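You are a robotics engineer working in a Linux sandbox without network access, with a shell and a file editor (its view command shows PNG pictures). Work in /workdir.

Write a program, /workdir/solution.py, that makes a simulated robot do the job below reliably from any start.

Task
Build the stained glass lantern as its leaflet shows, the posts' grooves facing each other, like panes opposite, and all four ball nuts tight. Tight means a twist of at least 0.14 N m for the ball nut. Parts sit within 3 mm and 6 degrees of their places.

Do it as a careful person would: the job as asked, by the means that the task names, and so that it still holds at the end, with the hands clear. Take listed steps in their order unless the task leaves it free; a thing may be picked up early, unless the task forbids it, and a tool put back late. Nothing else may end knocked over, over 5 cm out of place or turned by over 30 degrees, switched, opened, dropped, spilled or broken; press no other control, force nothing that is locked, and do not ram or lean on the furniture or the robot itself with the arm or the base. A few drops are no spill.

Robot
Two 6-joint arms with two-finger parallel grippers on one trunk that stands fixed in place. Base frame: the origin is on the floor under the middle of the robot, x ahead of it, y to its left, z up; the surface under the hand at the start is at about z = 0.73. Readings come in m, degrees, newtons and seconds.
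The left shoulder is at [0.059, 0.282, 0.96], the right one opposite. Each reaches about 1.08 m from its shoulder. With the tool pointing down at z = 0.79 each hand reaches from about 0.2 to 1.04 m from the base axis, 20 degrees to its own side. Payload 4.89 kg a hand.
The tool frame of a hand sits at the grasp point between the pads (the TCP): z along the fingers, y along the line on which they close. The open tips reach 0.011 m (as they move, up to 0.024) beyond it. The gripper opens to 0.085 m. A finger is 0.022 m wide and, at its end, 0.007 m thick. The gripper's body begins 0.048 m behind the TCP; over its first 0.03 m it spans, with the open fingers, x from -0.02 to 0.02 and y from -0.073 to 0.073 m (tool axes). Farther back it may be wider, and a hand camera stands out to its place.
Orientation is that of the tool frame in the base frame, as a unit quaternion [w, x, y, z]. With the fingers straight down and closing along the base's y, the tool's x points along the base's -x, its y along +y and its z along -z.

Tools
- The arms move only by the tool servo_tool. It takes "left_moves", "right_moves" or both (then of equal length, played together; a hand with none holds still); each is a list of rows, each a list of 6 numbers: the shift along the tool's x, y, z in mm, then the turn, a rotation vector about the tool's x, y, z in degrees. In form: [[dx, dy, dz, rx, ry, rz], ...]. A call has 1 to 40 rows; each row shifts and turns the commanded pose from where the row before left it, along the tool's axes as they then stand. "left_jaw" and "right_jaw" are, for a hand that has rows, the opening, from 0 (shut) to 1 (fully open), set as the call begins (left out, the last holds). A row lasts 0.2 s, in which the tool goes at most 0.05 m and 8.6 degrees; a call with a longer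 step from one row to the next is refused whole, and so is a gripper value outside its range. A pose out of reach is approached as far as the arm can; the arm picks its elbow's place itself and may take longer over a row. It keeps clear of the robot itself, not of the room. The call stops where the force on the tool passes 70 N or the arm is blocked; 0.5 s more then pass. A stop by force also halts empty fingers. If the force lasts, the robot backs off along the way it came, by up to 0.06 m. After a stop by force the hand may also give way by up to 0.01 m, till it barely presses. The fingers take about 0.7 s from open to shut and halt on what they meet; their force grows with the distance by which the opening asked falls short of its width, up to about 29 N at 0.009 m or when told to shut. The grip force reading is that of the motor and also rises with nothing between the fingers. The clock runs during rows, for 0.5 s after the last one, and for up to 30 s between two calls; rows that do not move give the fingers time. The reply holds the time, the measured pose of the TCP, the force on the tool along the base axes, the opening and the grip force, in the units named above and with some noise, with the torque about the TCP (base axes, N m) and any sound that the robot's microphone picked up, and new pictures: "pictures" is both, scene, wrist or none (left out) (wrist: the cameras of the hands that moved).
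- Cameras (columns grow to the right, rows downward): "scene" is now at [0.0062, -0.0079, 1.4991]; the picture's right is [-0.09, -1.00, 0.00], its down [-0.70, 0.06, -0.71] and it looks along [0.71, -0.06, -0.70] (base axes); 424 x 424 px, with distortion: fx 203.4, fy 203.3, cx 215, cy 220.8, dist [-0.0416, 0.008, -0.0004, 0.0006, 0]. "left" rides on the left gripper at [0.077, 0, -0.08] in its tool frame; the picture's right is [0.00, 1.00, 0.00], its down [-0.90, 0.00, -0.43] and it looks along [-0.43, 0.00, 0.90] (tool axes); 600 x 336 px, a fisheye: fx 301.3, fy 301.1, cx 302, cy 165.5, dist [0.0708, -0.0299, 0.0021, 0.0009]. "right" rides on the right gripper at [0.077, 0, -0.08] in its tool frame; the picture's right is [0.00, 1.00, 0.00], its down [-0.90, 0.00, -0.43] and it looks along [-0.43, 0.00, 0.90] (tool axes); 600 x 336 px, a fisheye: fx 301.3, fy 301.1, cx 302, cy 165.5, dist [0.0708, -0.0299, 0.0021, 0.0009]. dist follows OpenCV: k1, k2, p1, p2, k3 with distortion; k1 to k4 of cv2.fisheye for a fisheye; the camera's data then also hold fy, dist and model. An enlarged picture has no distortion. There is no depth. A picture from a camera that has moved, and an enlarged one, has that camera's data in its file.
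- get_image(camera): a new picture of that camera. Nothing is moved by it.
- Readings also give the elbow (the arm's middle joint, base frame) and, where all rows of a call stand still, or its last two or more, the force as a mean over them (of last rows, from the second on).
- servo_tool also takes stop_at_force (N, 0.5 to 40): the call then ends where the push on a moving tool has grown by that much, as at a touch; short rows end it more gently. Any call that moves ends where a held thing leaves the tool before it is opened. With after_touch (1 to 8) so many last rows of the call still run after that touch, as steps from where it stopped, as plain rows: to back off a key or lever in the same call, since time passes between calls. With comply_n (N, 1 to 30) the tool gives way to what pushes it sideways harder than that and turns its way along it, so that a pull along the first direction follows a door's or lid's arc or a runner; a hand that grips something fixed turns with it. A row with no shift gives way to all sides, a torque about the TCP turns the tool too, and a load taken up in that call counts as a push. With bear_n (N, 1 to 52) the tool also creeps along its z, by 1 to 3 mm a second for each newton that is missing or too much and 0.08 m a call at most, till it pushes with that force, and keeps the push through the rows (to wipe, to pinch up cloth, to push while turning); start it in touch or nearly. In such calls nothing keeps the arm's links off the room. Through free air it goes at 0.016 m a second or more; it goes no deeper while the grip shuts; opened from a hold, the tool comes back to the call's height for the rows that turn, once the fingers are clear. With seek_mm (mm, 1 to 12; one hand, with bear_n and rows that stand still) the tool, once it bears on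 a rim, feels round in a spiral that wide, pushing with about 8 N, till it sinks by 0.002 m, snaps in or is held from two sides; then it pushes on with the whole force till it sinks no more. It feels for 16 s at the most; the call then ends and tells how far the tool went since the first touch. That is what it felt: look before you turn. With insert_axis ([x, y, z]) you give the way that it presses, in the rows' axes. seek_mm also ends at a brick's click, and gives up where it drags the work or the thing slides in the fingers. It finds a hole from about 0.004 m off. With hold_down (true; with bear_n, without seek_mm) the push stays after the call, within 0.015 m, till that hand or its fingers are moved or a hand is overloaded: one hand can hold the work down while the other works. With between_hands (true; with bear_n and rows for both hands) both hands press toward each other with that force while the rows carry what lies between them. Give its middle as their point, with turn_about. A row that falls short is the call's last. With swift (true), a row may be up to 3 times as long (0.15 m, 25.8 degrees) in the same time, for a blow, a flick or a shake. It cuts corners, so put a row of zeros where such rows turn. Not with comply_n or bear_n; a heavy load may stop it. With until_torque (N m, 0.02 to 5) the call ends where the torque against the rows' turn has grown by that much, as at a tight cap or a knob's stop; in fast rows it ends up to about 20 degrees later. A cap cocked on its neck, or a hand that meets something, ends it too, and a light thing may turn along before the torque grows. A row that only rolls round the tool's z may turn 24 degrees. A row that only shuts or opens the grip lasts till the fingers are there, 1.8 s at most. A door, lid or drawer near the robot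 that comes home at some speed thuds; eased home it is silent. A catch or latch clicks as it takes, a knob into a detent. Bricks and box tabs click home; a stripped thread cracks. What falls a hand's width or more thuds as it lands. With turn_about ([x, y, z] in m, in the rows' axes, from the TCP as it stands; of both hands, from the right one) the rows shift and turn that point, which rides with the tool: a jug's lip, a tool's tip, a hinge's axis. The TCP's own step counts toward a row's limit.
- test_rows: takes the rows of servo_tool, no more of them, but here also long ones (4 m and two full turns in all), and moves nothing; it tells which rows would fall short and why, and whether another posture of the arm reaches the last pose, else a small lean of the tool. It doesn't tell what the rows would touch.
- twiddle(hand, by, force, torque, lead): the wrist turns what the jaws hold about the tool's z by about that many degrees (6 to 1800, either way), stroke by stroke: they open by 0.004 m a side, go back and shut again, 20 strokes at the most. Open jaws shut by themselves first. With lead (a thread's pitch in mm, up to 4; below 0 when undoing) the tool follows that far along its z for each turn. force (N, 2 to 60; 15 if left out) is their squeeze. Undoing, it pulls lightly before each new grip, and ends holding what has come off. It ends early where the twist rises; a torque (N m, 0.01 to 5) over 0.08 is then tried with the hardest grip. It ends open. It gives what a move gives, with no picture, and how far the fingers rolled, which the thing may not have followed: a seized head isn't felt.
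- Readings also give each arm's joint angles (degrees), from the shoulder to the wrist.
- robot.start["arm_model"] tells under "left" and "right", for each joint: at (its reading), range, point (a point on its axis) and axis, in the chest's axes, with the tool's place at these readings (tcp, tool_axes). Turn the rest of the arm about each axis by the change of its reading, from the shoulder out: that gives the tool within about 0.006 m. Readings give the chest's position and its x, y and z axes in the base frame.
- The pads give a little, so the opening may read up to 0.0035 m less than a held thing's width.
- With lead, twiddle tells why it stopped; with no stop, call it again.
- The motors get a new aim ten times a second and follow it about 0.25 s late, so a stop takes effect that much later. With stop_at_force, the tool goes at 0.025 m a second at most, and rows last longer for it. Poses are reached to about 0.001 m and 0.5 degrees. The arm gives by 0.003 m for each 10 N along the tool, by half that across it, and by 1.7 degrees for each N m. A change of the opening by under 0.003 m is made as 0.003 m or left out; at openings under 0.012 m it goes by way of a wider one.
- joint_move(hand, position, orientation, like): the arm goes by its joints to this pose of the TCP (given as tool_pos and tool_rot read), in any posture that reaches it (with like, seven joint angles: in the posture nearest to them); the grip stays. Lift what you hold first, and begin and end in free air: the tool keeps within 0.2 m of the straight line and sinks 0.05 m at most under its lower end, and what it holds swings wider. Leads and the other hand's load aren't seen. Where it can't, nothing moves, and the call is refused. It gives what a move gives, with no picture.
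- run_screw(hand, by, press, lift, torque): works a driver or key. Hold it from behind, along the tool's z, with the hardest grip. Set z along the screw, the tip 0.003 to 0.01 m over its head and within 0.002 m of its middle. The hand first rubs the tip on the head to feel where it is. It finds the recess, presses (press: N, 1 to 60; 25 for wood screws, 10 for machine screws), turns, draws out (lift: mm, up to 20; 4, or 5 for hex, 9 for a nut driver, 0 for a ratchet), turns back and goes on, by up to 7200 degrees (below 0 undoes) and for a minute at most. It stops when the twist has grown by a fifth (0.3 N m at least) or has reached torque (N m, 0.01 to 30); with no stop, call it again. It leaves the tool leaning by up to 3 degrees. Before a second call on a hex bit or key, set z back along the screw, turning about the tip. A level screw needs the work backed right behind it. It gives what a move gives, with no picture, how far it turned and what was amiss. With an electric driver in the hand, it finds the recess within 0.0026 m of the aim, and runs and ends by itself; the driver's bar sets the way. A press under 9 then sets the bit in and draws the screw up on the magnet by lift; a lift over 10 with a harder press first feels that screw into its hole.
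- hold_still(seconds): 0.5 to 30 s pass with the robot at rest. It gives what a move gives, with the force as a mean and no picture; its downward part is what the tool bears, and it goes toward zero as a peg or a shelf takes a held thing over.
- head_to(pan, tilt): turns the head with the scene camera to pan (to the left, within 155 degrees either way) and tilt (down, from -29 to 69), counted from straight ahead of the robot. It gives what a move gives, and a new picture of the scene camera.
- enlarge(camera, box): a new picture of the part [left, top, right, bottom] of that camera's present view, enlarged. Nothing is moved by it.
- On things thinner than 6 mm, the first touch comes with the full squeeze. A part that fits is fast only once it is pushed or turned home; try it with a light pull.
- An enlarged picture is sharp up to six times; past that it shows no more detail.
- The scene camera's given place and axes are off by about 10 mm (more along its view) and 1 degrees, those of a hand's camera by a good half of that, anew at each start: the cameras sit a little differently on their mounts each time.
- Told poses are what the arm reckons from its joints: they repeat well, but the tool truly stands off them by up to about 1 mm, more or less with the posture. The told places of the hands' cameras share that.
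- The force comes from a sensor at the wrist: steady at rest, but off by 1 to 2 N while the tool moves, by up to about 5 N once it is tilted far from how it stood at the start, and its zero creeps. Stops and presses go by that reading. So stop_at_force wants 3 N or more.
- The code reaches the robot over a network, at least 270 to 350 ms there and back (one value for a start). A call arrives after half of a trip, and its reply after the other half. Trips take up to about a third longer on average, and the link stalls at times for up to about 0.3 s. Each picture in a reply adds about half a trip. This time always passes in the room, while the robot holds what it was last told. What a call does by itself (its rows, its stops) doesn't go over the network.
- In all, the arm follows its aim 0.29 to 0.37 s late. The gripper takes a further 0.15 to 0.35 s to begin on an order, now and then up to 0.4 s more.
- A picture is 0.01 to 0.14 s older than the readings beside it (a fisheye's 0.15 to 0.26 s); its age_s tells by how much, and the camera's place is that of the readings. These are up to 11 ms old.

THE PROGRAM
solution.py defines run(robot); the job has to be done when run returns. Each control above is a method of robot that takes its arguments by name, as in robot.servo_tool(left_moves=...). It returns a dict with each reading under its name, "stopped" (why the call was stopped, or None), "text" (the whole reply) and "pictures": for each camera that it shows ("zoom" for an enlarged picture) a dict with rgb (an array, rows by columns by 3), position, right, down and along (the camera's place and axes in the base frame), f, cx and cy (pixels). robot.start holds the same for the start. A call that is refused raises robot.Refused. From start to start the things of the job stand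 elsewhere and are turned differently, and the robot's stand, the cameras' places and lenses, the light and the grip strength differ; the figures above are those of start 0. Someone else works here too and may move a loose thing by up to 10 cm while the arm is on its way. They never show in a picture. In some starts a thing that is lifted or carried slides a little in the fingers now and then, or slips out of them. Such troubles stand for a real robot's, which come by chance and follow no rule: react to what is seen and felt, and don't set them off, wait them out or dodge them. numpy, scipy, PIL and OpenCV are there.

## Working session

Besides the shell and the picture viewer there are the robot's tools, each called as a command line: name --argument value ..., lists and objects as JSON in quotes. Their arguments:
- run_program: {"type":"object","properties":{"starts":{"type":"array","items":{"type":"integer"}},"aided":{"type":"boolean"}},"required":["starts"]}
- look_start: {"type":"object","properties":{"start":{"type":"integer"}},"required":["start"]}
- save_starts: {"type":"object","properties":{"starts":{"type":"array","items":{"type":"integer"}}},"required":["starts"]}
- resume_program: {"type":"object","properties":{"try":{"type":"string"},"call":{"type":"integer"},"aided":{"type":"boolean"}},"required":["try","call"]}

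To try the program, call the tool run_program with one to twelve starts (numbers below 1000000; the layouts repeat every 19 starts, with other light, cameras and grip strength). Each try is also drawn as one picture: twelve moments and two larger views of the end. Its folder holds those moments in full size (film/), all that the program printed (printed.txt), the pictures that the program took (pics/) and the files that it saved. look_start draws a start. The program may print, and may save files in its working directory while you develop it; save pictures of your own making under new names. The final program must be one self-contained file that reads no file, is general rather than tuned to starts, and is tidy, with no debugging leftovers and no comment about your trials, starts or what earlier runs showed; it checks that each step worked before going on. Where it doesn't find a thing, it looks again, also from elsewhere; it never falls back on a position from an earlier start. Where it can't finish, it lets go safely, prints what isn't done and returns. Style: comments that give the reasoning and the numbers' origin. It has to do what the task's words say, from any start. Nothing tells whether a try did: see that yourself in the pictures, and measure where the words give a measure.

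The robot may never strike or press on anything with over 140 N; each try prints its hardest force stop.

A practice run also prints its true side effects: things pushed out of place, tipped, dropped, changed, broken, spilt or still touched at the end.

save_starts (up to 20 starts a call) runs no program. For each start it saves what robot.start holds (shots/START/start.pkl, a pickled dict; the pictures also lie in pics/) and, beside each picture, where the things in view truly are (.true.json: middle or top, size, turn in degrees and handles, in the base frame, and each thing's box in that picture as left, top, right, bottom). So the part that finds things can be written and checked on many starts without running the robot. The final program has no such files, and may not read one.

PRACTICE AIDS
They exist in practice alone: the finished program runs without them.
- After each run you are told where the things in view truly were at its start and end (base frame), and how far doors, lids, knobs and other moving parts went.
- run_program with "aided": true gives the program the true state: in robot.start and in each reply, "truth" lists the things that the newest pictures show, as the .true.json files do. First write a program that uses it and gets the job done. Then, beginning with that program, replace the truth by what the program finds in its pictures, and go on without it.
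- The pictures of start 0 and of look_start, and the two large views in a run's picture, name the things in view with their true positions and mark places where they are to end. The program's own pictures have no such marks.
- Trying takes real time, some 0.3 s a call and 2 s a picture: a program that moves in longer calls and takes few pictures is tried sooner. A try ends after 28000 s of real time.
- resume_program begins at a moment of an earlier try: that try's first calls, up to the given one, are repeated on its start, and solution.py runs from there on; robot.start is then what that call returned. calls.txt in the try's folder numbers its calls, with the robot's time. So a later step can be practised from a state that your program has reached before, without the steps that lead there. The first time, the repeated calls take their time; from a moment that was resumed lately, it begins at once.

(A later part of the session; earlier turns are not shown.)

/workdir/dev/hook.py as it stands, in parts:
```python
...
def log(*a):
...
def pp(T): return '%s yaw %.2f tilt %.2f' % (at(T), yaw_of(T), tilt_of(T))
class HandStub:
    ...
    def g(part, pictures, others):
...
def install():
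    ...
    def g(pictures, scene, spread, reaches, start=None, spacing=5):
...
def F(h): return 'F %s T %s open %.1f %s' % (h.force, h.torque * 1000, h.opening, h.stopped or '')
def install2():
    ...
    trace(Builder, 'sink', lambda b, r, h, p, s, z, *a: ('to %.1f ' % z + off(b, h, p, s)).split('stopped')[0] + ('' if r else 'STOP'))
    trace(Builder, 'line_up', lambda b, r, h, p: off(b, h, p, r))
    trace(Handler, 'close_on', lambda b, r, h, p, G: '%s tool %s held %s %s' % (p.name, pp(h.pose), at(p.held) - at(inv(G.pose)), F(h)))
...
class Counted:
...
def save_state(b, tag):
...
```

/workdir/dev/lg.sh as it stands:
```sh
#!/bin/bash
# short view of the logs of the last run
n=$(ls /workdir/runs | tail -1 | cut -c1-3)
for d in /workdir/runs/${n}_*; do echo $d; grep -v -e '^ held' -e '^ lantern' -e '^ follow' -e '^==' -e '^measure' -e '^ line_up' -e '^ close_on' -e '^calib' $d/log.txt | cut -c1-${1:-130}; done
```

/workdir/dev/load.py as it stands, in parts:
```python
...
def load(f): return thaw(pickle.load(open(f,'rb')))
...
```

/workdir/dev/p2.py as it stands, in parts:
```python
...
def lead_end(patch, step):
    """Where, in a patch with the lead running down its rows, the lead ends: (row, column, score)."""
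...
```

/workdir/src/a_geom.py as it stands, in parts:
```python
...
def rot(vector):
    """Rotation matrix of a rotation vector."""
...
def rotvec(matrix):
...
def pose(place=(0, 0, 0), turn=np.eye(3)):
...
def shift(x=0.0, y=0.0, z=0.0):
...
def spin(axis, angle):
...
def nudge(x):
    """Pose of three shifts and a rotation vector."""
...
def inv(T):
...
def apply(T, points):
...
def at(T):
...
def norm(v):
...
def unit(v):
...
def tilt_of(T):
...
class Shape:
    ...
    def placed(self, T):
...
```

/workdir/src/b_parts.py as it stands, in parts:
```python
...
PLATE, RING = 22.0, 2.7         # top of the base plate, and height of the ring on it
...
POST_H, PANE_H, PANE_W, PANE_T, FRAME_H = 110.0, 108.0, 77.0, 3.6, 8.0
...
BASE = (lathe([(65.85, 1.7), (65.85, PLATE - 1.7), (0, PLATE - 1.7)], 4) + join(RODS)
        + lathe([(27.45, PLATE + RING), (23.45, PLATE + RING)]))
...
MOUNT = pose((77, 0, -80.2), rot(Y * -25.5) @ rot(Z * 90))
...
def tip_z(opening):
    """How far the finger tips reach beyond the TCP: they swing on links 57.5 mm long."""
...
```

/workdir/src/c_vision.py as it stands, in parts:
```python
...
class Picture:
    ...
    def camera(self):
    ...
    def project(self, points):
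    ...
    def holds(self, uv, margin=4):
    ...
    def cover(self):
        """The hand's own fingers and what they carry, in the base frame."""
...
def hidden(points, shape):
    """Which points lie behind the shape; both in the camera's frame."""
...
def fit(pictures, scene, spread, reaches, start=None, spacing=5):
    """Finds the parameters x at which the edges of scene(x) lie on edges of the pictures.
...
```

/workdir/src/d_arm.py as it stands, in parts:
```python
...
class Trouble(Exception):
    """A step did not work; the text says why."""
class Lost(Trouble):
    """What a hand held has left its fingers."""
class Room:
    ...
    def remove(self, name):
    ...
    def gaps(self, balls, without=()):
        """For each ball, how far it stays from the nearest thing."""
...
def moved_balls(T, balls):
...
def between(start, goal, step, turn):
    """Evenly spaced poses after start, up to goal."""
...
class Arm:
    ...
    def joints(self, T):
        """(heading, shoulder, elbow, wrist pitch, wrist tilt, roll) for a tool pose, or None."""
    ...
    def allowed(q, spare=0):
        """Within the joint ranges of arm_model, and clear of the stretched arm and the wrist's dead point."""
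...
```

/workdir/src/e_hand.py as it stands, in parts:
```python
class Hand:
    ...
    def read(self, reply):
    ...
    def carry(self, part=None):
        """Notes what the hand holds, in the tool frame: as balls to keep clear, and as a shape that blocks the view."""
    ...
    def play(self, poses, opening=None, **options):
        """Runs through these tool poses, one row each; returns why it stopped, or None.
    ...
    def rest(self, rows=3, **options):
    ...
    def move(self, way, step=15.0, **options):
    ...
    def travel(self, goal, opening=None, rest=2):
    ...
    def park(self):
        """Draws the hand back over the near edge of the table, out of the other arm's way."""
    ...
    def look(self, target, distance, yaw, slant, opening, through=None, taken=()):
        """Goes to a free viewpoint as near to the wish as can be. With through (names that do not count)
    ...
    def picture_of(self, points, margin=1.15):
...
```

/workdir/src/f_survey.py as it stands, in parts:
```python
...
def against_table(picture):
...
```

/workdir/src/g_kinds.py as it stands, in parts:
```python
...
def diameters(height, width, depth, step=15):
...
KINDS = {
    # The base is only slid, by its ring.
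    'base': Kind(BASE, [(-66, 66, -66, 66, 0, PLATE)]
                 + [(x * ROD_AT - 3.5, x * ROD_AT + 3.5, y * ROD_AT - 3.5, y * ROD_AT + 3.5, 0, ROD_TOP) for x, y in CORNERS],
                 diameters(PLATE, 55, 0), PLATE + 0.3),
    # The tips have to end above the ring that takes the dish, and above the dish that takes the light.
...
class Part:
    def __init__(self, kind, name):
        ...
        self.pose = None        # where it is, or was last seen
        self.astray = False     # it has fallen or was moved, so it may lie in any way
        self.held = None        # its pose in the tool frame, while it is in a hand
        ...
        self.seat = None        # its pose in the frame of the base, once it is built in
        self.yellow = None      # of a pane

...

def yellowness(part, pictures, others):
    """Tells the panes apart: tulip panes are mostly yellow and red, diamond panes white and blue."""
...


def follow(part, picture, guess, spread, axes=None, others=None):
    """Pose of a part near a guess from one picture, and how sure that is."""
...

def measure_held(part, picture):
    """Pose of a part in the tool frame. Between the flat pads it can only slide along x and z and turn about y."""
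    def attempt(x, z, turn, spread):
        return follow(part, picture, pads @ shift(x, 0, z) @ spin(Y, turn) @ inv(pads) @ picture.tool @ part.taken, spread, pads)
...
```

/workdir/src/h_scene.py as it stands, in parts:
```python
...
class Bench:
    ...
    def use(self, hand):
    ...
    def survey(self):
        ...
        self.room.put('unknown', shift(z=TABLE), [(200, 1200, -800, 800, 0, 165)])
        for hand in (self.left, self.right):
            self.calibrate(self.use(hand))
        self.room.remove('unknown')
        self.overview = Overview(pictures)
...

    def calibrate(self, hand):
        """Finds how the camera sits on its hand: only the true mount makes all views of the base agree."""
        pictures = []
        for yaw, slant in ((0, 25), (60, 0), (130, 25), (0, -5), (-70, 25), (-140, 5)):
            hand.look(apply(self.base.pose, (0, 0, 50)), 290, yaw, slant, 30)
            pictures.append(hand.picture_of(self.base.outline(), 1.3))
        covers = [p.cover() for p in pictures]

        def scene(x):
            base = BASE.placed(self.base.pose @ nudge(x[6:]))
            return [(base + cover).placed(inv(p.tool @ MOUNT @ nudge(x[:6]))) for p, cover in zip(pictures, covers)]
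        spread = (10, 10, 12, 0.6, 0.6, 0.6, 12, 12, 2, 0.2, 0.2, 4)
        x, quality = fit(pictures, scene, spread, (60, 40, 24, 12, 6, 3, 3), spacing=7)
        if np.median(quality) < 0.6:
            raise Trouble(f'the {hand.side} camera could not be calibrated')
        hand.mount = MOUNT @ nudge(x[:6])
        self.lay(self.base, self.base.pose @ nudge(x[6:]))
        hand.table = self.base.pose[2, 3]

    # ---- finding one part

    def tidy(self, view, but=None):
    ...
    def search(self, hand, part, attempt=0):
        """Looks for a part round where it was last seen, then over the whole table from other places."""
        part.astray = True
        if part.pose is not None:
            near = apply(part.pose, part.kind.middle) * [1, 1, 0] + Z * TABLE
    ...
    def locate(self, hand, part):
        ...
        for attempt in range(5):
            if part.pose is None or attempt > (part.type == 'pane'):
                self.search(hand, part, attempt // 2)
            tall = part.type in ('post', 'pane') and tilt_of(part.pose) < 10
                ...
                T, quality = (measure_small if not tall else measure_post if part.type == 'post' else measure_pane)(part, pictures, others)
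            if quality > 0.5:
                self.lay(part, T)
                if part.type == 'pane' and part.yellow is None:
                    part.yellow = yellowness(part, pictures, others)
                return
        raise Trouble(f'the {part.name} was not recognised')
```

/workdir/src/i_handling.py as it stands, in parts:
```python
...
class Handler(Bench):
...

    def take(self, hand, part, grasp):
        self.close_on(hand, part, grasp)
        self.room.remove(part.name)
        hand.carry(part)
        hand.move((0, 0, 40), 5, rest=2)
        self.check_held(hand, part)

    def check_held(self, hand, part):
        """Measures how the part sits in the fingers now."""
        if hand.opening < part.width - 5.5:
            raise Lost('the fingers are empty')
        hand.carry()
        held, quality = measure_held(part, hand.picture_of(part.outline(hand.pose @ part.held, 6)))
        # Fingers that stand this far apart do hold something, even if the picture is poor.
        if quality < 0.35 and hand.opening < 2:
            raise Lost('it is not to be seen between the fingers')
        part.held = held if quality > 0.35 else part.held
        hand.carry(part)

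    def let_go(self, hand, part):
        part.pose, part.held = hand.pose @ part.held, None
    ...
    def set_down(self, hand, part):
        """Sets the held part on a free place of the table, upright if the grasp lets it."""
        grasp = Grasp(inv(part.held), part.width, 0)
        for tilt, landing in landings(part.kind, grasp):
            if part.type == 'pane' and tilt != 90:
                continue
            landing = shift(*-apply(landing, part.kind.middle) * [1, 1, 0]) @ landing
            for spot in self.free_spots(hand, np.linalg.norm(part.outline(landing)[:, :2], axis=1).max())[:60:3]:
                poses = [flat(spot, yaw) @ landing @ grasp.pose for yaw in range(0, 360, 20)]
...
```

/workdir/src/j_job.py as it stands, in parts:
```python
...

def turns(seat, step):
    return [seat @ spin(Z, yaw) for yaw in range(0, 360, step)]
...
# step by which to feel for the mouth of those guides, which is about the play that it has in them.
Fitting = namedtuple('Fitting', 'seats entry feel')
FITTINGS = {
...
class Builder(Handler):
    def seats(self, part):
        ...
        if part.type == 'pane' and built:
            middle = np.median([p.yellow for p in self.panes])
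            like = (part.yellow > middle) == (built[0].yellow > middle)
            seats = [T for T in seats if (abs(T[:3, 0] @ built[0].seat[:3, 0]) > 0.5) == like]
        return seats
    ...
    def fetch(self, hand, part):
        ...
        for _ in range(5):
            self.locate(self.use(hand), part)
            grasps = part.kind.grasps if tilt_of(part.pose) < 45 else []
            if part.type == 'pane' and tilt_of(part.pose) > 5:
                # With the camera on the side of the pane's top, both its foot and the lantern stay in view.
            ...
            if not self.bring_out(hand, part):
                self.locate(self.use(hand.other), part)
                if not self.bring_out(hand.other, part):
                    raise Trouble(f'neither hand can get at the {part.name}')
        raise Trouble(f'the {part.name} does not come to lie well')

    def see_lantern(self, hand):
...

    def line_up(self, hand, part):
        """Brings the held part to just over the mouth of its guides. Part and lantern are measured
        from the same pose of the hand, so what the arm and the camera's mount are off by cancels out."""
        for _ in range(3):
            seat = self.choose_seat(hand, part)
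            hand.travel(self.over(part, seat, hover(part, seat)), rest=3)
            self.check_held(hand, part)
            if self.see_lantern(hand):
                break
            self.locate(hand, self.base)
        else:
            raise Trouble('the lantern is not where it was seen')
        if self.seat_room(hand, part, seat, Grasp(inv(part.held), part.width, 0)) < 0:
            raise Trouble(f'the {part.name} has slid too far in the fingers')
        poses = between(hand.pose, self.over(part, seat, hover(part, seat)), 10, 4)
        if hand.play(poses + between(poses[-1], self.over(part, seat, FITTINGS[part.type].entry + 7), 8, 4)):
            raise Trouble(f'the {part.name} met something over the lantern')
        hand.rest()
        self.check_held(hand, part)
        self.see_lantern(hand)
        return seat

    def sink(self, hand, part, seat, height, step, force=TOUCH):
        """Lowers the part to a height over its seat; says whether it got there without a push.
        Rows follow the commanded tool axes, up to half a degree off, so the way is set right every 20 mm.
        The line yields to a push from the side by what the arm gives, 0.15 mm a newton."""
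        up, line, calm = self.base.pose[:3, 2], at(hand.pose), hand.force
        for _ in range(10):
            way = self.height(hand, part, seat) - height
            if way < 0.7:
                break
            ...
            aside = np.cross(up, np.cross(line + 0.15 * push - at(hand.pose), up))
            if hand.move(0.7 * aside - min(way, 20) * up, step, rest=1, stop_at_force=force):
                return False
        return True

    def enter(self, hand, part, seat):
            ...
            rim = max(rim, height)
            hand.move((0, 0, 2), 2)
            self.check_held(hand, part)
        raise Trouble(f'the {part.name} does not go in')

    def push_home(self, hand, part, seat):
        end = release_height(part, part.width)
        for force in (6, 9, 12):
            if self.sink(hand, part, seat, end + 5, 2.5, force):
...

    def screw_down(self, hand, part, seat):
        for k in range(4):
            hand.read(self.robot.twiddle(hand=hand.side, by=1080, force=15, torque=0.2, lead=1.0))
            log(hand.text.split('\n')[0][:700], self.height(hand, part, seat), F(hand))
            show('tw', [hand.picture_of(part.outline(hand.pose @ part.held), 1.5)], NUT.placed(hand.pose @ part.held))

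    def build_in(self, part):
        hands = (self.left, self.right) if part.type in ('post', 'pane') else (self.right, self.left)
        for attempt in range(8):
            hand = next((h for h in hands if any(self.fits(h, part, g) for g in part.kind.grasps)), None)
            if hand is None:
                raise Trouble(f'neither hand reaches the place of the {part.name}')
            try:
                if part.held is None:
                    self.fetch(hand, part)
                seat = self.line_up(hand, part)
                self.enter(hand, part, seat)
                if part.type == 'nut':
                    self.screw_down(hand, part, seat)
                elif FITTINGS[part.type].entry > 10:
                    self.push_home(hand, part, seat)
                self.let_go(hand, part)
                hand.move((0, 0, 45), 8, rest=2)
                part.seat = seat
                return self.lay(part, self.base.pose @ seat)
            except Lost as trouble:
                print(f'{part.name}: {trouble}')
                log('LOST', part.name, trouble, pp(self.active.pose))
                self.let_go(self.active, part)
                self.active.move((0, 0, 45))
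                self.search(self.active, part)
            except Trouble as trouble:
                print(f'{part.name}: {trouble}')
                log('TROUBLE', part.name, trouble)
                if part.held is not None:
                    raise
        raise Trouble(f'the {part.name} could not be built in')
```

```bash
cd /workdir; python3 - <<'E'
import re
p='src/g_kinds.py'; s=open(p).read()
a=s.index('def measure_held(part, picture):')
s=s[:a]+'''def lead_end(along, across, step):
    """For a patch in which a lead runs down the rows, from its two slopes: how much each spot looks like the
    middle of the lead's round end. Its sides have to lead up to there unbroken, and not go on."""
    def edges(slope, places):
        strength = np.linalg.norm(slope, axis=2)
        kernel = np.zeros((2 * int(12 / step) + 1, 2 * int(r / step + 1) + 1), np.float32)
        kernel[tuple((np.round(np.array(places) / step).astype(int) + np.array(kernel.shape) // 2).T)] = 1
        return cv2.filter2D(strength / (strength + 0.15), -1, kernel / kernel.sum())
    r = PANE_T / 2
    inside, beyond = np.arange(-12, 0, step), np.arange(r, 2 * r, step)
    cap = [edges(along * c + across * s, [(r * c, r * s)]) for c, s in (rot(Z * a)[:2, 0] for a in range(-50, 51, 25))]
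    return (np.mean(cap, axis=0) + edges(across, [(a, b) for a in inside for b in (-r, r)])
            - edges(across, [(a, b) for a in beyond for b in (-r, r)]) - 2 * edges(along, [(a, 0) for a in inside]))


def measure_edge_on(part, picture):
    """A pane that is held by its faces is only a line to the camera. Three marks on that line tell how it has
    slid and turned: its two ends, and the glint on the top corner, 1.4 mm short of that corner's middle."""
    r, step = PANE_T / 2, 0.2
    corners = apply(part.taken, [(s * (PANE_W / 2 - r), 0, z) for s in (-1, 1) for z in (r, PANE_H - r)])
    steps, sides, pads = np.arange(-24, 16, step), np.arange(-4, 4.1, step), shift(z=tip_z(PANE_T) - 6)
    slopes, offsets, margins = [], [], []
    for which, sign, glint in ((X + Z, 1, False), (X - Z, 1, True), (-X - Z, -1, False)):
        corner = max(corners, key=lambda c: c @ which)
        way = sign * unit(np.cross(Y, corner - at(picture.hand.mount)))
        uv = picture.project(apply(picture.tool, corner + steps[:, None, None] * way + sides[:, None] * Y))
        patch = cv2.remap(picture.logs, *uv.T.reshape(2, len(steps), -1).astype(np.float32), cv2.INTER_LINEAR,
                          borderMode=cv2.BORDER_REPLICATE)
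        along, across = np.gradient(patch, step, axis=(0, 1))
        if glint:
            score = cv2.blur(-along[..., 2], (9, 5))[:, np.abs(sides) < 0.7].max(1)
        else:
            score = lead_end(along, across, step)[:, np.abs(sides) < 1.5].max(1)
        score[steps < -12] = -1
        best = steps[score.argmax()]
        margins.append(score.max() - score[np.abs(steps - best) > 2.5].max())
        offsets.append(best - (1.4 if glint else 0.3))
        slopes.append((way[0], way[2], np.radians(way @ np.cross(Y, corner - at(pads)))))
    J = np.array(slopes)            # each mark is good to 0.3 mm, the pose at the grasp to 1 mm and 1 degree
    x, z, turn = np.linalg.solve(J.T @ J + 0.3 ** 2 * np.eye(3), J.T @ offsets)
    pads = picture.tool @ pads
    T = pads @ shift(x, 0, z) @ spin(Y, turn) @ inv(pads) @ picture.tool @ part.taken
    return inv(picture.tool) @ follow(part, picture, T, (0, 0.5, 0, 0.2, 0, 0.4), pads)[0], min(margins[0], margins[2]) + 0.1


'''+s[a:]
s=s.replace('''    def attempt(x, z, turn, spread):''','''    if part.width == PANE_T:
        return measure_edge_on(part, picture)

    def attempt(x, z, turn, spread):''')
a=s.index('def yellowness('); b=s.index('def follow(')
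s=s[:a]+'''def colours(part, pictures, others):
    """The tints of a pane's glass on a 5 mm grid, with NaN where no picture shows it well."""
    grid = np.array([[(x, 0, PANE_H / 2 + z) for z in range(-45, 46, 5)] for x in range(-30, 31, 5)])
    face, out = apply(part.pose, grid.reshape(-1, 3)), np.full((grid.size // 3, 2), np.nan)
    for picture in pictures:
        if abs(unit(at(picture.camera) - face.mean(0)) @ part.pose[:3, 1]) > 0.12:
            view = inv(picture.camera)
            uv = picture.project(face)
            seen = picture.holds(uv) & ~hidden(apply(view, face), (picture.cover() + others).placed(view))
            out[seen] = against_table(picture)[tuple(uv[seen, ::-1].astype(int).T)][:, :2]
    return out.reshape(*grid.shape[:2], 2)


'''+s[b:]
s=s.replace("self.yellow = None      # of a pane","self.colours = None     # of a pane, as it stood in its slot")
s=s.replace("diameters(PLATE, 55, 0), PLATE + 0.3),","diameters(PLATE, 55, 0, 90), PLATE - 0.3),")
s=s.replace("    # The base is only slid, by its ring.\n","    # The base is only slid, by its ring. That is so low that the finger tips have to rest on the plate.\n")
open(p,'w').write(s)

p='src/h_scene.py'; s=open(p).read()
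a=s.index("            if quality > 0.5:\n                self.lay(part, T)")
s=s[:a]+'''            if quality > 0.5:
                self.lay(part, T)
                if part.type != 'pane' or self.read_pane(part, colours(part, pictures, others)):
                    return
        raise Trouble(f'the {part.name} was not recognised')

    def read_pane(self, pane, seen):
        """Keeps the first good view of a pane's colours. They tell which end is the top once it has fallen."""
        if np.isfinite(seen[..., 0]).sum() < 30:
            return pane.colours is not None and not pane.astray
        if pane.colours is None:
            pane.colours = seen
        elif pane.astray:
            upright, turned = (min(np.nanmean(np.abs(seen[::x, ::z] - pane.colours)) for x in (1, -1)) for z in (1, -1))
            if turned < upright:
                self.lay(pane, pane.pose @ shift(z=PANE_H) @ spin(Y, 180))
        return True
'''
s=s.replace('''        for hand in (self.left, self.right):
            self.calibrate(self.use(hand))
''','''        for hand in (self.left, self.right):
            self.calibrate(self.use(hand))
''')
a=s.index("    def calibrate(self, hand):"); b=s.index("    # ---- finding one part")
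s=s[:a]+'''    def calibrate(self, hand):
        """Finds how the camera sits on its hand: only the true mount makes all views of the base agree."""
        def scene(x):
            base = BASE.placed(self.base.pose @ nudge(x[6:]))
            return [(base + p.cover()).placed(inv(p.tool @ MOUNT @ nudge(x[:6]))) for p in pictures]
        for attempt in range(3):
            pictures = []
            for yaw, slant in ((0, 25), (60, 0), (130, 25), (0, -5), (-70, 25), (-140, 5)):
                hand.look(apply(self.base.pose, (0, 0, 50)), 290, yaw + 20 * attempt, slant, 30)
                pictures.append(hand.picture_of(self.base.outline(), 1.3))
            spread = (10, 10, 12, 0.6, 0.6, 0.6, 12, 12, 2, 0.2, 0.2, 4)
            x, quality = fit(pictures, scene, spread, (60, 40, 24, 12, 6, 3, 3), spacing=7)
            if np.sort(quality)[1] > 0.6:
                hand.mount = MOUNT @ nudge(x[:6])
                self.lay(self.base, self.base.pose @ nudge(x[6:]))
                hand.table = self.base.pose[2, 3]
                return
            self.search(hand, self.base)
        raise Trouble(f'the {hand.side} camera could not be calibrated')

'''+s[b:]
open(p,'w').write(s)

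p='src/i_handling.py'; s=open(p).read()
a=s.index("    def take(self"); b=s.index("    def let_go(")
s=s[:a]+'''    def take(self, hand, part, grasp):
        self.close_on(hand, part, grasp)
        self.room.remove(part.name)
        hand.carry(part)
        hand.move((0, 0, 40), 5, rest=2)
        for _ in range(4):          # from within the lantern it has to come straight up all the way
            if self.room.gaps(moved_balls(hand.pose, hand.load)).min() < 1:
                hand.move((0, 0, 30), 5, rest=2)
        self.check_held(hand, part)

    def check_held(self, hand, part):
        """Measures how the part sits in the fingers now. A poor picture changes nothing."""
        if hand.opening < max(part.width - 5.5, 2):
            raise Lost('the fingers are empty')
        hand.carry()
        held, quality = measure_held(part, hand.picture_of(part.outline(hand.pose @ part.held, 6)))
        part.held = held if quality > 0.35 else part.held
        hand.carry(part)

'''+s[b:]
s=s.replace('''        """Sets the held part on a free place of the table, upright if the grasp lets it."""
''','''        """Sets the held part on a free place of the table, upright if the grasp lets it.
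        A pane that came out of its slot goes back there."""
        if part.width == PANE_T:
            slot = part.pose
            self.lower_onto_table(hand, part, slot @ inv(part.held), 0)
            return self.lay(part, slot)
''')
open(p,'w').write(s)

p='src/j_job.py'; s=open(p).read()
s=s.replace('''            middle = np.median([p.yellow for p in self.panes])
            like = (part.yellow > middle) == (built[0].yellow > middle)
''','''            # Tulip panes are mostly yellow and red, diamond panes white and blue.
            tulips = sorted(self.panes, key=lambda p: np.nanmean(p.colours[..., 1]))[2:]
            like = (part in tulips) == (built[0] in tulips)
''')
s=s.replace('''            self.locate(self.use(hand), part)
            grasps = part.kind.grasps if tilt_of(part.pose) < 45 else []
''','''            far = [0 if part.pose is None else norm((at(part.pose) - h.arm.foot)[:2]) for h in (hand, hand.other)]
            if far[0] > max(far[1], 880):
                self.fetch_for(hand, part)
            self.locate(self.use(hand), part)
            grasps = part.kind.grasps if tilt_of(part.pose) < 45 else []
''')
s=s.replace('''                self.locate(self.use(hand.other), part)
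                if not self.bring_out(hand.other, part):
                    raise Trouble(f'neither hand can get at the {part.name}')
        raise Trouble(f'the {part.name} does not come to lie well')
''','''                self.fetch_for(hand, part)
        raise Trouble(f'the {part.name} does not come to lie well')

    def fetch_for(self, hand, part):
        """Has the other hand bring a part to where this one can take it."""
        self.locate(self.use(hand.other), part)
        if not self.bring_out(hand.other, part):
            raise Trouble(f'neither hand can get at the {part.name}')
''')
s=s.replace('''            if hand.move(0.7 * aside - min(way, 20) * up, step, rest=1, stop_at_force=force):
                return False
''','''            if hand.move(0.7 * aside - min(way, 20) * up, step, rest=1, stop_at_force=force) or norm(hand.force - calm) > force + 1:
                return False
''')
s=s.replace('''            hand.move((0, 0, 2), 2)
            self.check_held(hand, part)
''','''            hand.move((0, 0, 2), 2)
            if n % 3 == 2:          # the bumps may have turned it in the fingers
                self.withdraw(hand, part, seat)
                self.aim(hand, part, seat)
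''')
s=s.replace("for force in (6, 9, 12):","for force in (6, 9):")
a=s.index("    def line_up("); b=s.index("    def sink(")
s=s[:a]+'''    def line_up(self, hand, part):
        """Brings the held part over a free seat, and returns that."""
        for _ in range(3):
            seat = self.choose_seat(hand, part)
            hand.travel(self.over(part, seat, hover(part, seat)), rest=3)
            if self.see_lantern(hand):
                return seat
            self.locate(hand, self.base)
        raise Trouble('the lantern is not where it was seen')

    def aim(self, hand, part, seat):
        """Lowers the held part to just over the mouth of its guides. Part and lantern are measured
        from the same pose of the hand, so what the arm and the camera's mount are off by cancels out."""
        self.check_held(hand, part)
        if self.seat_room(hand, part, seat, Grasp(inv(part.held), part.width, 0)) < 0:
            raise Trouble(f'the {part.name} has slid too far in the fingers')
        poses = between(hand.pose, self.over(part, seat, hover(part, seat)), 10, 4)
        if hand.play(poses + between(poses[-1], self.over(part, seat, FITTINGS[part.type].entry + 7), 8, 4)):
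            raise Trouble(f'the {part.name} met something over the lantern')
        hand.rest()
        if part.width != PANE_T:        # so near its groove, a pane's end does not stand out
            self.check_held(hand, part)
        self.see_lantern(hand)

    def withdraw(self, hand, part, seat):
        """Draws the part straight up out of its guides, with less force than would lift the lantern."""
        way = hover(part, seat) - self.height(hand, part, seat)
        hand.move(self.base.pose[:3, 2] * max(way, 0), 4, rest=2, stop_at_force=8)

'''+s[b:]
a=s.index("    def screw_down(")
s=s[:a]+'''    def screw_down(self, hand, part, seat):
        """Turns a nut till the wrist feels it tight. The thread is an M6, with a lead of 1 mm."""
        for _ in range(6):
            hand.read(self.robot.twiddle(hand=hand.side, by=1080, force=15, torque=TIGHT, lead=1.0))
            log(' twiddle', '%.1f' % self.height(hand, part, seat), hand.arm.joints(hand.pose)[5], [l for l in hand.text.split('\\n') if not l.startswith(('left_', 'right_', 'chest', 'head'))])
            if 'torque asked for' in (hand.stopped or ''):
                return

    def sits(self, hand, part, seat):
        """Whether the pictures show the part in this seat: first from where the hand is, then from two sides."""
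        for attempt in range(3):
            if attempt:
                hand.look(apply(self.base.pose @ seat, part.kind.middle), 260, hand.yaw() + 90, 12, hand.opening)
            if not self.see_lantern(hand):
                continue
            T = self.base.pose @ seat
            found, quality = follow(part, hand.picture_of(part.outline(T, 8)), T, (0.7, 0.7, 1.5, 1, 1, 1.5),
                                    others=self.lantern().placed(self.base.pose))
            log(' sits', part.name, 'q %.2f' % quality, at(inv(T) @ found), rotvec(inv(T) @ found))
            if quality > 0.5 and norm(at(found) - at(T)) < 3 and tilt_of(inv(T) @ found) < 4:
                return True
        return False

    def insert(self, hand, part):
        """Puts the held part into a seat, and lets go."""
        seat = self.line_up(hand, part)
        try:
            self.aim(hand, part, seat)
            self.enter(hand, part, seat)
            if part.type == 'nut':
                self.screw_down(hand, part, seat)
            elif FITTINGS[part.type].entry > 10:
                self.push_home(hand, part, seat)
        except Lost:                # it may well have fallen into its seat
            if part.type == 'nut':
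                raise
        except Trouble:
            self.withdraw(hand, part, seat)
            raise
        self.let_go(hand, part)
        hand.move((0, 0, 45), 8, rest=2)
        if not self.sits(hand, part, seat):
            self.lay(part, self.base.pose @ seat)
            raise Trouble(f'the {part.name} is not seen in its seat')
        part.seat = seat
        self.lay(part, self.base.pose @ seat)

    def empty_hand(self):
        """Sets down whatever is still held."""
        hand = self.active
        for part in [p for p in self.parts if p.held is not None]:
            try:
                if hand.opening > max(part.width - 5.5, 2):
                    return self.set_down(hand, part)
            except Lost:
                pass
            self.let_go(hand, part)
            hand.move((0, 0, 45))
            part.astray = part.lost = True

    def build_in(self, part):
        hands = (self.left, self.right) if part.type in ('post', 'pane') else (self.right, self.left)
        for _ in range(8):
            try:
                self.empty_hand()
                for pane in self.panes if part.type == 'pane' else ():
                    if pane.colours is None:
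                        self.locate(self.use(self.left), pane)
                hand = next((h for h in hands if any(self.fits(h, part, g) for g in part.kind.grasps)), None)
                if hand is None:
                    self.draw_near()
                    continue
                self.fetch(hand, part)
                return self.insert(hand, part)
            except Trouble as trouble:
                print(f'{part.name}: {trouble}')
                log('TROUBLE', part.name, trouble, pp(self.active.pose))
        raise Trouble(f'the {part.name} could not be built in')

    # ---- the base

    def in_reach(self, T):
        """Whether, with the base at T, one hand or the other could hold a post upright over each rod."""
        post = self.posts[0]
        return all(any(hand.arm.allowed(hand.arm.joints(T @ shift(z=hover(post, seat)) @ seat @ grasp.pose), 6)
                       for hand in (self.left, self.right) for grasp in post.kind.grasps)
                   for seat in FITTINGS['post'].seats)

    def draw_near(self):
        """Slides the base toward the robot, if its far rods are out of reach: as little as will do, on a free way."""
        base = self.base
        for _ in range(4):
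            if self.in_reach(base.pose):
                return
            hand = self.use(min((self.left, self.right), key=lambda h: norm(at(base.pose) - h.arm.foot)))
            self.locate(hand, base)

            def gap(way):
                return self.room.gaps(moved_balls(shift(*way) @ base.pose, base.kind.balls), ('table', base.name)).min()
            ways = [rot(Z * angle) @ X * -far for far in range(10, 150, 5) for angle in sorted(range(-70, 71, 10), key=abs)]
            way = next((w for w in ways if self.in_reach(shift(*w - 5 * unit(w)) @ base.pose)
                        and all(gap(w * k) > min(gap(w * 0) - 1, 15) for k in (0.25, 0.5, 0.75, 1))), None)
            grasp = self.choose_grasp(hand, base, base.kind.grasps)
            if way is None or grasp is None:
                break
            self.close_on(hand, base, grasp)
            hand.move(way, 3, rest=2, stop_at_force=20)
            log(' slid', way, F(hand))
            self.let_go(hand, base)
            self.lay(base, base.pose)
            hand.move((0, 0, 45), 8)
            self.locate(hand, base)
        raise Trouble('the base cannot be brought within reach')
'''
s=s.replace("Fitting = namedtuple(","Fitting = namedtuple(",1)
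s=s.replace("def turns(seat, step):","TIGHT = 0.2             # N m: the 0.14 that the task asks for, and a margin for the sensor\n\n\ndef turns(seat, step):",1)
open(p,'w').write(s)

p='src/h_scene.py'; s=open(p).read()
s=s.replace("            if part.pose is None or attempt > (part.type == 'pane'):\n","            if part.pose is None or part.lost or attempt > (part.type == 'pane'):\n")
s=s.replace("        part.astray = True\n        if part.pose is not None:","        part.astray, part.lost = True, False\n        if part.pose is not None:")
open(p,'w').write(s)
p='src/g_kinds.py'; s=open(p).read()
s=s.replace("        self.astray = False ","        self.lost = False       # it has left the fingers, and has not been looked for since\n        self.astray = False ")
open(p,'w').write(s)
E
cat > dev/t6.py <<'E'
def run(robot):
    install(); install2(); b=Builder(Counted(robot)); b.survey(); save_state(b,'survey')
    try:
        b.draw_near()
        for p in b.parts[1:]:
            log('#####',p.name); b.build_in(p); save_state(b,p.name)
    except Trouble as t: log('END',t); print(t)
    b.empty_hand(); b.active.park()
E
sed -i "s/    trace(Builder, 'line_up', lambda b, r, h, p: off(b, h, p, r))/    trace(Builder, 'aim', lambda b, r, h, p, s: off(b, h, p, s))/" dev/hook.py
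sed -i "s/-e '^ line_up'/-e '^ aim'/" dev/lg.sh
dev/build.sh dev/hook.py dev/t6.py; python3 -c "import solution"; cat > dev/p3.py <<'E'
exec(open('/workdir/dev/load.py').read())
for s in (0,2):
    for f in sorted(glob.glob(f'/workdir/runs/015_start{s}/data/*_h_pane*.pkl'))[:11]:
        part,pic=load(f)
        part.taken=G=min((inv(g.pose) for g in part.kind.grasps), key=lambda T: norm(rotvec(T@inv(part.taken))))
        H,q=measure_held(part,pic); print(s,part.name,'%.2f'%q,at(H)-at(G),rotvec(H@inv(G)))
E
python3 dev/p3.py
```

```text
0 pane 1 0.56 [1.05 0.26 0.16] [-0.1   0.04 -0.1 ]
0 pane 1 0.55 [ 1.33 -0.08 -0.12] [-0.07  0.21 -0.16]
0 pane 1 0.26 [-0.05 -0.18  0.33] [-0.   -0.43 -0.21]
2 pane 1 0.32 [ 0.81 -0.07 -0.37] [ 0.11  0.39 -0.38]
2 pane 1 0.48 [ 1.01 -0.42 -0.52] [ 0.22  0.26 -0.14]
2 pane 1 0.16 [ 3.22 -0.35 -1.1 ] [ 0.22  1.16 -0.08]
2 pane 2 0.31 [ 0.32 -0.11 -0.31] [ 0.09 -0.11  0.28]
2 pane 2 0.50 [ 0.6   0.02 -0.86] [ 0.06 -0.09  0.17]
2 pane 2 0.26 [ 0.83 -0.06 -0.94] [ 0.09 -0.    0.24]
2 pane 3 0.35 [-0.39  0.19 -0.79] [ 0.05 -0.15 -0.13]
2 pane 3 0.75 [-0.33  0.2  -0.95] [-0.02  0.03  0.18]
2 pane 3 0.13 [ 2.56 -0.29 -2.04] [ 0.06  1.05 -0.41]
2 pane 3 0.41 [ 4.38  0.14 -1.23] [-0.04  3.11  0.36]
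2 pane 3 0.20 [ 5.91 -0.23 -1.08] [ 0.01  4.14 -0.46]
```

run_program --starts '[0,2,3]'

```text
start 0: the program ran to its end; ended at 2509 s after 1008 calls; force stops 0; side effects: none; picture: runs/016_start0/film.png
truly, at the start (base frame, m): lantern base middle [0.717, -0.031, 0.805], turned -94.0 degrees; candle dish middle [0.539, -0.066, 0.736], turned 128.0 degrees; tea light middle [0.866, 0.027, 0.738], turned -75.0 degrees; grooved corner post middle [0.602, 0.22, 0.795], turned -177.0 degrees; grooved corner post middle [0.604, 0.176, 0.795], turned 93.0 degrees; grooved corner post middle [0.607, 0.132, 0.795], turned -87.0 degrees; grooved corner post middle [0.609, 0.088, 0.795], turned 93.0 degrees; tulip pane middle [0.732, 0.229, 0.794], turned -177.0 degrees; diamond pane middle [0.739, 0.097, 0.794], turned -177.0 degrees; tulip pane middle [0.734, 0.185, 0.794], turned -177.0 degrees; diamond pane middle [0.736, 0.141, 0.794], turned -177.0 degrees; top frame middle [0.84, -0.194, 0.756], turned 87.0 degrees; lantern roof middle [0.698, -0.445, 0.756], turned -158.0 degrees; ball nut middle [0.623, -0.256, 0.74], turned 161.0 degrees; ball nut middle [0.921, -0.243, 0.74], turned -114.0 degrees; ball nut middle [0.921, -0.089, 0.74], turned -9.0 degrees
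truly, at the end (base frame, m): lantern base middle [0.716, -0.032, 0.805], turned -94.0 degrees; candle dish middle [0.717, -0.032, 0.758], turned 122.0 degrees; tea light middle [0.717, -0.033, 0.763], turned -36.0 degrees; grooved corner post middle [0.764, 0.009, 0.807], turned 176.0 degrees; grooved corner post middle [0.668, -0.074, 0.807], turned -5.0 degrees; grooved corner post middle [0.675, 0.015, 0.807], turned -94.0 degrees; grooved corner post middle [0.758, -0.08, 0.807], turned 86.0 degrees; tulip pane middle [0.761, -0.036, 0.806], turned 86.0 degrees; diamond pane middle [0.72, 0.012, 0.806], turned 176.0 degrees; tulip pane middle [0.672, -0.03, 0.806], turned 86.0 degrees; diamond pane middle [0.714, -0.077, 0.806], turned 176.0 degrees; top frame middle [0.717, -0.033, 0.866], turned 86.0 degrees; lantern roof middle [0.698, -0.445, 0.756], turned -158.0 degrees; ball nut middle [0.623, -0.256, 0.74], turned 161.0 degrees; ball nut middle [0.921, -0.243, 0.74], turned -114.0 degrees; ball nut middle [0.668, -0.074, 0.882], turned 121.0 degrees
dish: it slipped out of the fingers
light: the fingers missed the light
post 3: the post 3 sticks on its way down
post 3: the left hand has no clear way
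post 3: the left hand has no clear way
nut 3: neither hand can get at the nut 3
nut 3: neither hand can get at the nut 3
nut 3: neither hand can get at the nut 3
nut 3: neither hand can get at the nut 3
nut 3: neither hand can get at the nut 3
nut 3: neither hand can get at the nut 3
nut 3: neither hand can get at the nut 3
nut 3: neither hand can get at the nut 3
the nut 3 could not be built in

start 2: the program ran to its end; ended at 974 s after 467 calls; force stops 0; side effects: none; picture: runs/016_start2/film.png
truly, at the start (base frame, m): lantern base middle [0.534, -0.121, 0.805], turned -84.0 degrees; candle dish middle [0.58, -0.535, 0.736], turned 161.0 degrees; tea light middle [0.391, -0.3, 0.738], turned -142.0 degrees; grooved corner post middle [0.486, 0.159, 0.795], turned -167.0 degrees; grooved corner post middle [0.495, 0.116, 0.795], turned 103.0 degrees; grooved corner post middle [0.505, 0.073, 0.795], turned -77.0 degrees; grooved corner post middle [0.514, 0.03, 0.795], turned 103.0 degrees; tulip pane middle [0.612, 0.188, 0.794], turned -167.0 degrees; diamond pane middle [0.641, 0.06, 0.794], turned -167.0 degrees; tulip pane middle [0.622, 0.145, 0.794], turned -167.0 degrees; diamond pane middle [0.631, 0.103, 0.794], turned -167.0 degrees; top frame middle [0.633, -0.307, 0.756], turned 90.0 degrees; lantern roof middle [0.424, -0.401, 0.764], turned -37.0 degrees; ball nut middle [0.664, -0.216, 0.74], turned -31.0 degrees; ball nut middle [0.73, -0.211, 0.74], turned -14.0 degrees; ball nut middle [0.408, -0.224, 0.74], turned 34.0 degrees
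truly, at the end (base frame, m): lantern base middle [0.534, -0.121, 0.805], turned -84.0 degrees; candle dish middle [0.534, -0.121, 0.758], turned -136.0 degrees; tea light middle [0.534, -0.121, 0.763], turned -148.0 degrees; grooved corner post middle [0.486, 0.159, 0.795], turned -167.0 degrees; grooved corner post middle [0.328, 0.048, 0.785], turned -30.0 degrees; grooved corner post middle [0.484, -0.082, 0.807], turned -84.0 degrees; grooved corner post middle [0.584, -0.162, 0.807], turned 96.0 degrees; tulip pane middle [0.612, 0.188, 0.794], turned -167.0 degrees; diamond pane middle [0.641, 0.06, 0.794], turned -167.0 degrees; tulip pane middle [0.622, 0.145, 0.794], turned -167.0 degrees; diamond pane middle [0.631, 0.103, 0.794], turned -167.0 degrees; top frame middle [0.633, -0.307, 0.756], turned 90.0 degrees; lantern roof middle [0.424, -0.401, 0.764], turned -37.0 degrees; ball nut middle [0.664, -0.216, 0.74], turned -31.0 degrees; ball nut middle [0.73, -0.211, 0.74], turned -14.0 degrees; ball nut middle [0.408, -0.224, 0.74], turned 34.0 degrees
post 3: it slipped out of the fingers
post 3: the post 3 was not recognised
post 3: the post 3 was not recognised
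post 3: the post 3 was not recognised
post 3: the post 3 was not recognised
post 3: the post 3 was not recognised
post 3: the post 3 was not recognised
post 3: the post 3 was not recognised
the post 3 could not be built in

start 3: the program crashed; ended at 1066 s after 493 calls; force stops 0; side effects: lan pane0 is still touched; picture: runs/016_start3/film.png
truly, at the start (base frame, m): lantern base middle [0.84, -0.022, 0.805], turned -94.0 degrees; candle dish middle [0.721, -0.311, 0.742], turned -134.0 degrees; tea light middle [0.813, -0.131, 0.745], turned -114.0 degrees; grooved corner post middle [0.722, 0.287, 0.795], turned 177.0 degrees; grooved corner post middle [0.719, 0.243, 0.795], turned 87.0 degrees; grooved corner post middle [0.717, 0.199, 0.795], turned -93.0 degrees; grooved corner post middle [0.714, 0.155, 0.795], turned 87.0 degrees; tulip pane middle [0.852, 0.282, 0.794], turned 177.0 degrees; diamond pane middle [0.844, 0.15, 0.794], turned 177.0 degrees; tulip pane middle [0.849, 0.238, 0.794], turned 177.0 degrees; diamond pane middle [0.847, 0.194, 0.794], turned 177.0 degrees; top frame middle [0.933, -0.207, 0.756], turned 90.0 degrees; lantern roof middle [0.758, -0.434, 0.756], turned 36.0 degrees; ball nut middle [0.954, -0.403, 0.74], turned -17.0 degrees; ball nut middle [0.968, -0.364, 0.74], turned -101.0 degrees; ball nut middle [0.949, -0.031, 0.74], turned 77.0 degrees
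truly, at the end (base frame, m): lantern base middle [0.777, -0.011, 0.805], turned -94.0 degrees; candle dish middle [0.777, -0.012, 0.758], turned -140.0 degrees; tea light middle [0.777, -0.011, 0.763], turned -151.0 degrees; grooved corner post middle [0.819, -0.06, 0.807], turned 86.0 degrees; grooved corner post middle [0.825, 0.03, 0.807], turned 176.0 degrees; grooved corner post middle [0.735, 0.037, 0.807], turned -94.0 degrees; grooved corner post middle [0.729, -0.053, 0.807], turned -2.0 degrees; tulip pane middle [0.852, 0.283, 0.833], turned 177.0 degrees; diamond pane middle [0.781, 0.033, 0.806], turned 176.0 degrees; tulip pane middle [0.733, -0.008, 0.806], turned 86.0 degrees; diamond pane middle [0.775, -0.056, 0.806], turned 176.0 degrees; top frame middle [0.933, -0.207, 0.756], turned 90.0 degrees; lantern roof middle [0.758, -0.434, 0.756], turned 36.0 degrees; ball nut middle [0.954, -0.403, 0.74], turned -17.0 degrees; ball nut middle [0.968, -0.364, 0.74], turned -101.0 degrees; ball nut middle [0.949, -0.031, 0.74], turned 77.0 degrees
pane 4: there is no place to set the pane 4 down
pane 4: there is no place to set the pane 4 down
pane 4: there is no place to set the pane 4 down
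pane 4: there is no place to set the pane 4 down
pane 4: there is no place to set the pane 4 down
pane 4: there is no place to set the pane 4 down
pane 4: there is no place to set the pane 4 down
pane 4: there is no place to set the pane 4 down
the pane 4 could not be built in
Traceback (most recent call last):
  File "solution.py", line 1954, in run
    b.empty_hand(); b.active.park()
    ~~~~~~~~~~~~^^
  File "solution.py", line 1753, in empty_hand
    return self.set_down(hand, part)
           ~~~~~~~~~~~~~^^^^^^^^^^^^
  File "solution.py", line 1481, in set_down
    raise Trouble(f'there is no place to set the {part.name} down')
<run_path>.Trouble: there is no place to set the pane 4 down
```

```bash
cd /workdir; grep -e twiddle -e ' sits' -e TROUBLE -e '!!' runs/016_start0/log.txt | cut -c1-420 | head -40; grep -A32 '##### post 3' runs/016_start0/log.txt | grep -v -e '^ lantern' -e '^ follow' | cut -c1-170
```

```text
TROUBLE dish it slipped out of the fingers [620.6 -49.4 950.4] yaw 154.12 tilt 179.64
 sits dish q 0.84 [ 0.3  -0.07  0.43] [-0.17  0.05 -0.18]
!! close_on the fingers missed the light
TROUBLE light the fingers missed the light [ 454.1 -185.9  806.5] yaw 89.84 tilt 179.74
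 sits light q 0.91 [ 0.22 -0.98  2.72] [-0.18 -0.13 -0.06]
 sits post 1 q 0.93 [-0.53 -0.26 -1.25] [ 0.04  0.04 -0.24]
 sits post 2 q 0.91 [ 0.45  0.43 -0.73] [ 0.03 -0.06 -0.15]
TROUBLE post 3 the post 3 sticks on its way down [ 670.8  -73.2 1004.6] yaw -4.01 tilt 179.66
TROUBLE post 3 the left hand has no clear way [ 452.4 -158.6  876.9] yaw -109.95 tilt 179.77
TROUBLE post 3 the left hand has no clear way [ 452.4 -182.   875.9] yaw -140.23 tilt 179.64
 sits post 3 q 0.91 [-0.16 -0.81 -1.49] [ 0.06 -0.12 -0.06]
 sits post 4 q 0.94 [-0.82 -0.27 -1.48] [ 0.07 -0.12  0.14]
 sits pane 1 q 0.69 [-0.15 -0.38  0.86] [ 0.04 -0.2   0.79]
 sits pane 2 q 0.87 [-0.1   0.82  1.21] [ 0.14 -0.26  0.35]
 sits pane 3 q 0.89 [-0.01  0.95  0.04] [ 0.01 -0.03  0.83]
 sits pane 4 q 0.86 [-0.03 -0.03  0.82] [0.15 0.24 0.44]
 sits frame q 0.90 [ 0.59  0.11 -1.38] [-0.24  0.1   0.07]
 twiddle 2.6 152.29362051128646 ['time: 1704.6', 'fingers rolled: 1020.0', 'strokes: 7']
 twiddle 0.6 151.99295122278866 ['time: 1766.5', 'fingers rolled: 900.0', 'strokes: 6']
 twiddle 0.1 11.603435376893422 ['time: 1802.9', 'fingers rolled: 265.0', 'strokes: 4', 'stopped: the twist at the wrist rose to the torque asked for']
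 sits nut 1 q 0.77 [-0.44  0.68  0.53] [-0.78 -1.37 -0.21]
 twiddle 6.3 110.20664671482172 ['time: 2130.2', 'fingers rolled: 1080.0', 'strokes: 7']
 twiddle 4.3 150.30129552336362 ['time: 2193.5', 'fingers rolled: 940.0', 'strokes: 6']
 twiddle 3.0 -17.737604040656752 ['time: 2238.7', 'fingers rolled: 361.0', 'strokes: 5', 'stopped: the twist at the wrist rose to the torque asked for']
 sits nut 2 q 0.72 [-0.39  0.44  0.65] [ 0.28 -1.08 -0.05]
TROUBLE nut 3 neither hand can get at the nut 3 [ 852.6 -159.6  921.9] yaw 129.50 tilt 153.77
TROUBLE nut 3 neither hand can get at the nut 3 [ 852.3 -160.5  921.9] yaw 129.92 tilt 153.84
TROUBLE nut 3 neither hand can get at the nut 3 [ 851.9 -160.3  920.9] yaw 130.35 tilt 153.63
TROUBLE nut 3 neither hand can get at the nut 3 [ 852.4 -159.5  922.7] yaw 129.65 tilt 153.82
TROUBLE nut 3 neither hand can get at the nut 3 [ 852.6 -160.2  922.8] yaw 130.16 tilt 154.46
TROUBLE nut 3 neither hand can get at the nut 3 [ 852.  -159.5  923.1] yaw 130.15 tilt 154.10
TROUBLE nut 3 neither hand can get at the nut 3 [ 851.3 -160.   922. ] yaw 130.40 tilt 154.04
TROUBLE nut 3 neither hand can get at the nut 3 [ 852.7 -158.9  921.2] yaw 130.03 tilt 154.00
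##### post 3
measure post 3 [604.93 176.59 740.4 ] yaw 93.10 tilt 0.17 q 0.83 moved [-1.92  2.62  0.4 ] 0.2s
 close_on #260 post 3 tool [604.5 176.  846.9] yaw 93.00 tilt 179.35 held [-0.13  0.    0.04] F [-1.   0.2  0.2] T [ -10. -120.  -10.] open 20.0 
 held post 3 q 0.89 [-1.9   0.05  1.65] [-0.04 -0.04  0.1 ] open 20.0
 held post 3 q 0.87 [ 0.24 -0.01 -0.54] [ 0.01 -0.11 -0.22] open 20.0
 held post 3 q 0.88 [-0.08 -0.02  0.37] [-0.    0.1   0.06] open 20.0
 aim #269 [ -0.4    0.33 135.22] [ 0.01 -0.05 -0.07] F [-1.1  0.4  0. ] T [ -20. -170.  -10.] open 20.0 
 sink #280 to 122.0 [ -0.56  -0.06 121.73] [ 0.01  0.07 -0.07] F [-1.3  0.2 -0.2] T [ 50. -50.   0.] open 20.0 
 sink #284 to 5.0 [-0.16 -0.11 58.21] [ 0.14 -0.5  -0.07] F [-2.2  0.5 -3.9] T [  10. -200.   10.] open 20.0 STOP
 sink #285 to 5.0 [-0.26 -0.02 54.81] [ 0.14 -0.5  -0.07] F [-2.3  0.9 -1.9] T [ -60. -190.   20.] open 20.0 STOP
TROUBLE post 3 the post 3 sticks on its way down [ 670.8  -73.2 1004.6] yaw -4.01 tilt 179.66
 held post 3 q 0.87 [-1.33  0.03 -0.32] [-0.01 -0.99  0.16] open 20.0
 lower_onto_table #292 [ 452.33 -159.51  731.6 ] yaw -20.25 tilt 0.00 tilt 0 tool [ 455.65 -160.64  840.56] yaw -20.06 tilt 179.94
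measure post 3 [ 451.54 -159.76  730.93] yaw -19.62 tilt 0.17 q 0.76 moved [-0.79 -0.26 -0.67] 0.2s
 close_on #303 post 3 tool [ 452.7 -158.6  837.2] yaw -109.95 tilt 179.74 held [0.35 0.   0.36] F [-0.9 -0.1  0.1] T [   0. -140.  -20.] open 20.0 
 held post 3 q 0.92 [-0.39  0.7   0.76] [-0.42  0.35 -0.  ] open 20.0
TROUBLE post 3 the left hand has no clear way [ 452.4 -158.6  876.9] yaw -109.95 tilt 179.77
 held post 3 q 0.89 [ 0.09 -0.03 -0.  ] [0.03 0.13 0.01] open 20.0
 lower_onto_table #311 [ 453.11 -183.62  731.6 ] yaw -140.17 tilt 0.00 tilt 0 tool [ 453.63 -183.4   840.15] yaw 130.00 tilt 179.45
measure post 3 [ 452.29 -182.89  730.51] yaw -140.55 tilt 0.04 q 0.88 moved [-0.83  0.73 -1.09] 0.2s
 close_on #320 post 3 tool [ 452.6 -182.3  836.5] yaw -140.23 tilt 179.64 held [-0.05  0.    0.1 ] F [-0.8  0.2 -0.4] T [ -50. -120.    0.] open 20.0 
 held post 3 q 0.96 [-0.91 -0.24  0.76] [0.13 0.18 0.27] open 20.0
TROUBLE post 3 the left hand has no clear way [ 452.4 -182.   875.9] yaw -140.23 tilt 179.64
 held post 3 q 0.87 [0.09 0.1  0.  ] [-0.05  0.07 -0.12] open 20.0
 lower_onto_table #328 [ 454.49 -184.24  731.6 ] yaw 59.96 tilt 0.00 tilt 0 tool [ 454.65 -182.86  839.89] yaw 60.27 tilt 179.77
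measure post 3 [ 455.01 -183.43  730.57] yaw 60.12 tilt 0.15 q 0.77 moved [ 0.52  0.8  -1.03] 0.2s
 close_on #337 post 3 tool [ 455.4 -183.6  836.4] yaw 150.09 tilt 179.43 held [ 0.15  0.   -0.25] F [-0.9  0.5  0.1] T [ -30. -110.    0.] open 20.0 
```

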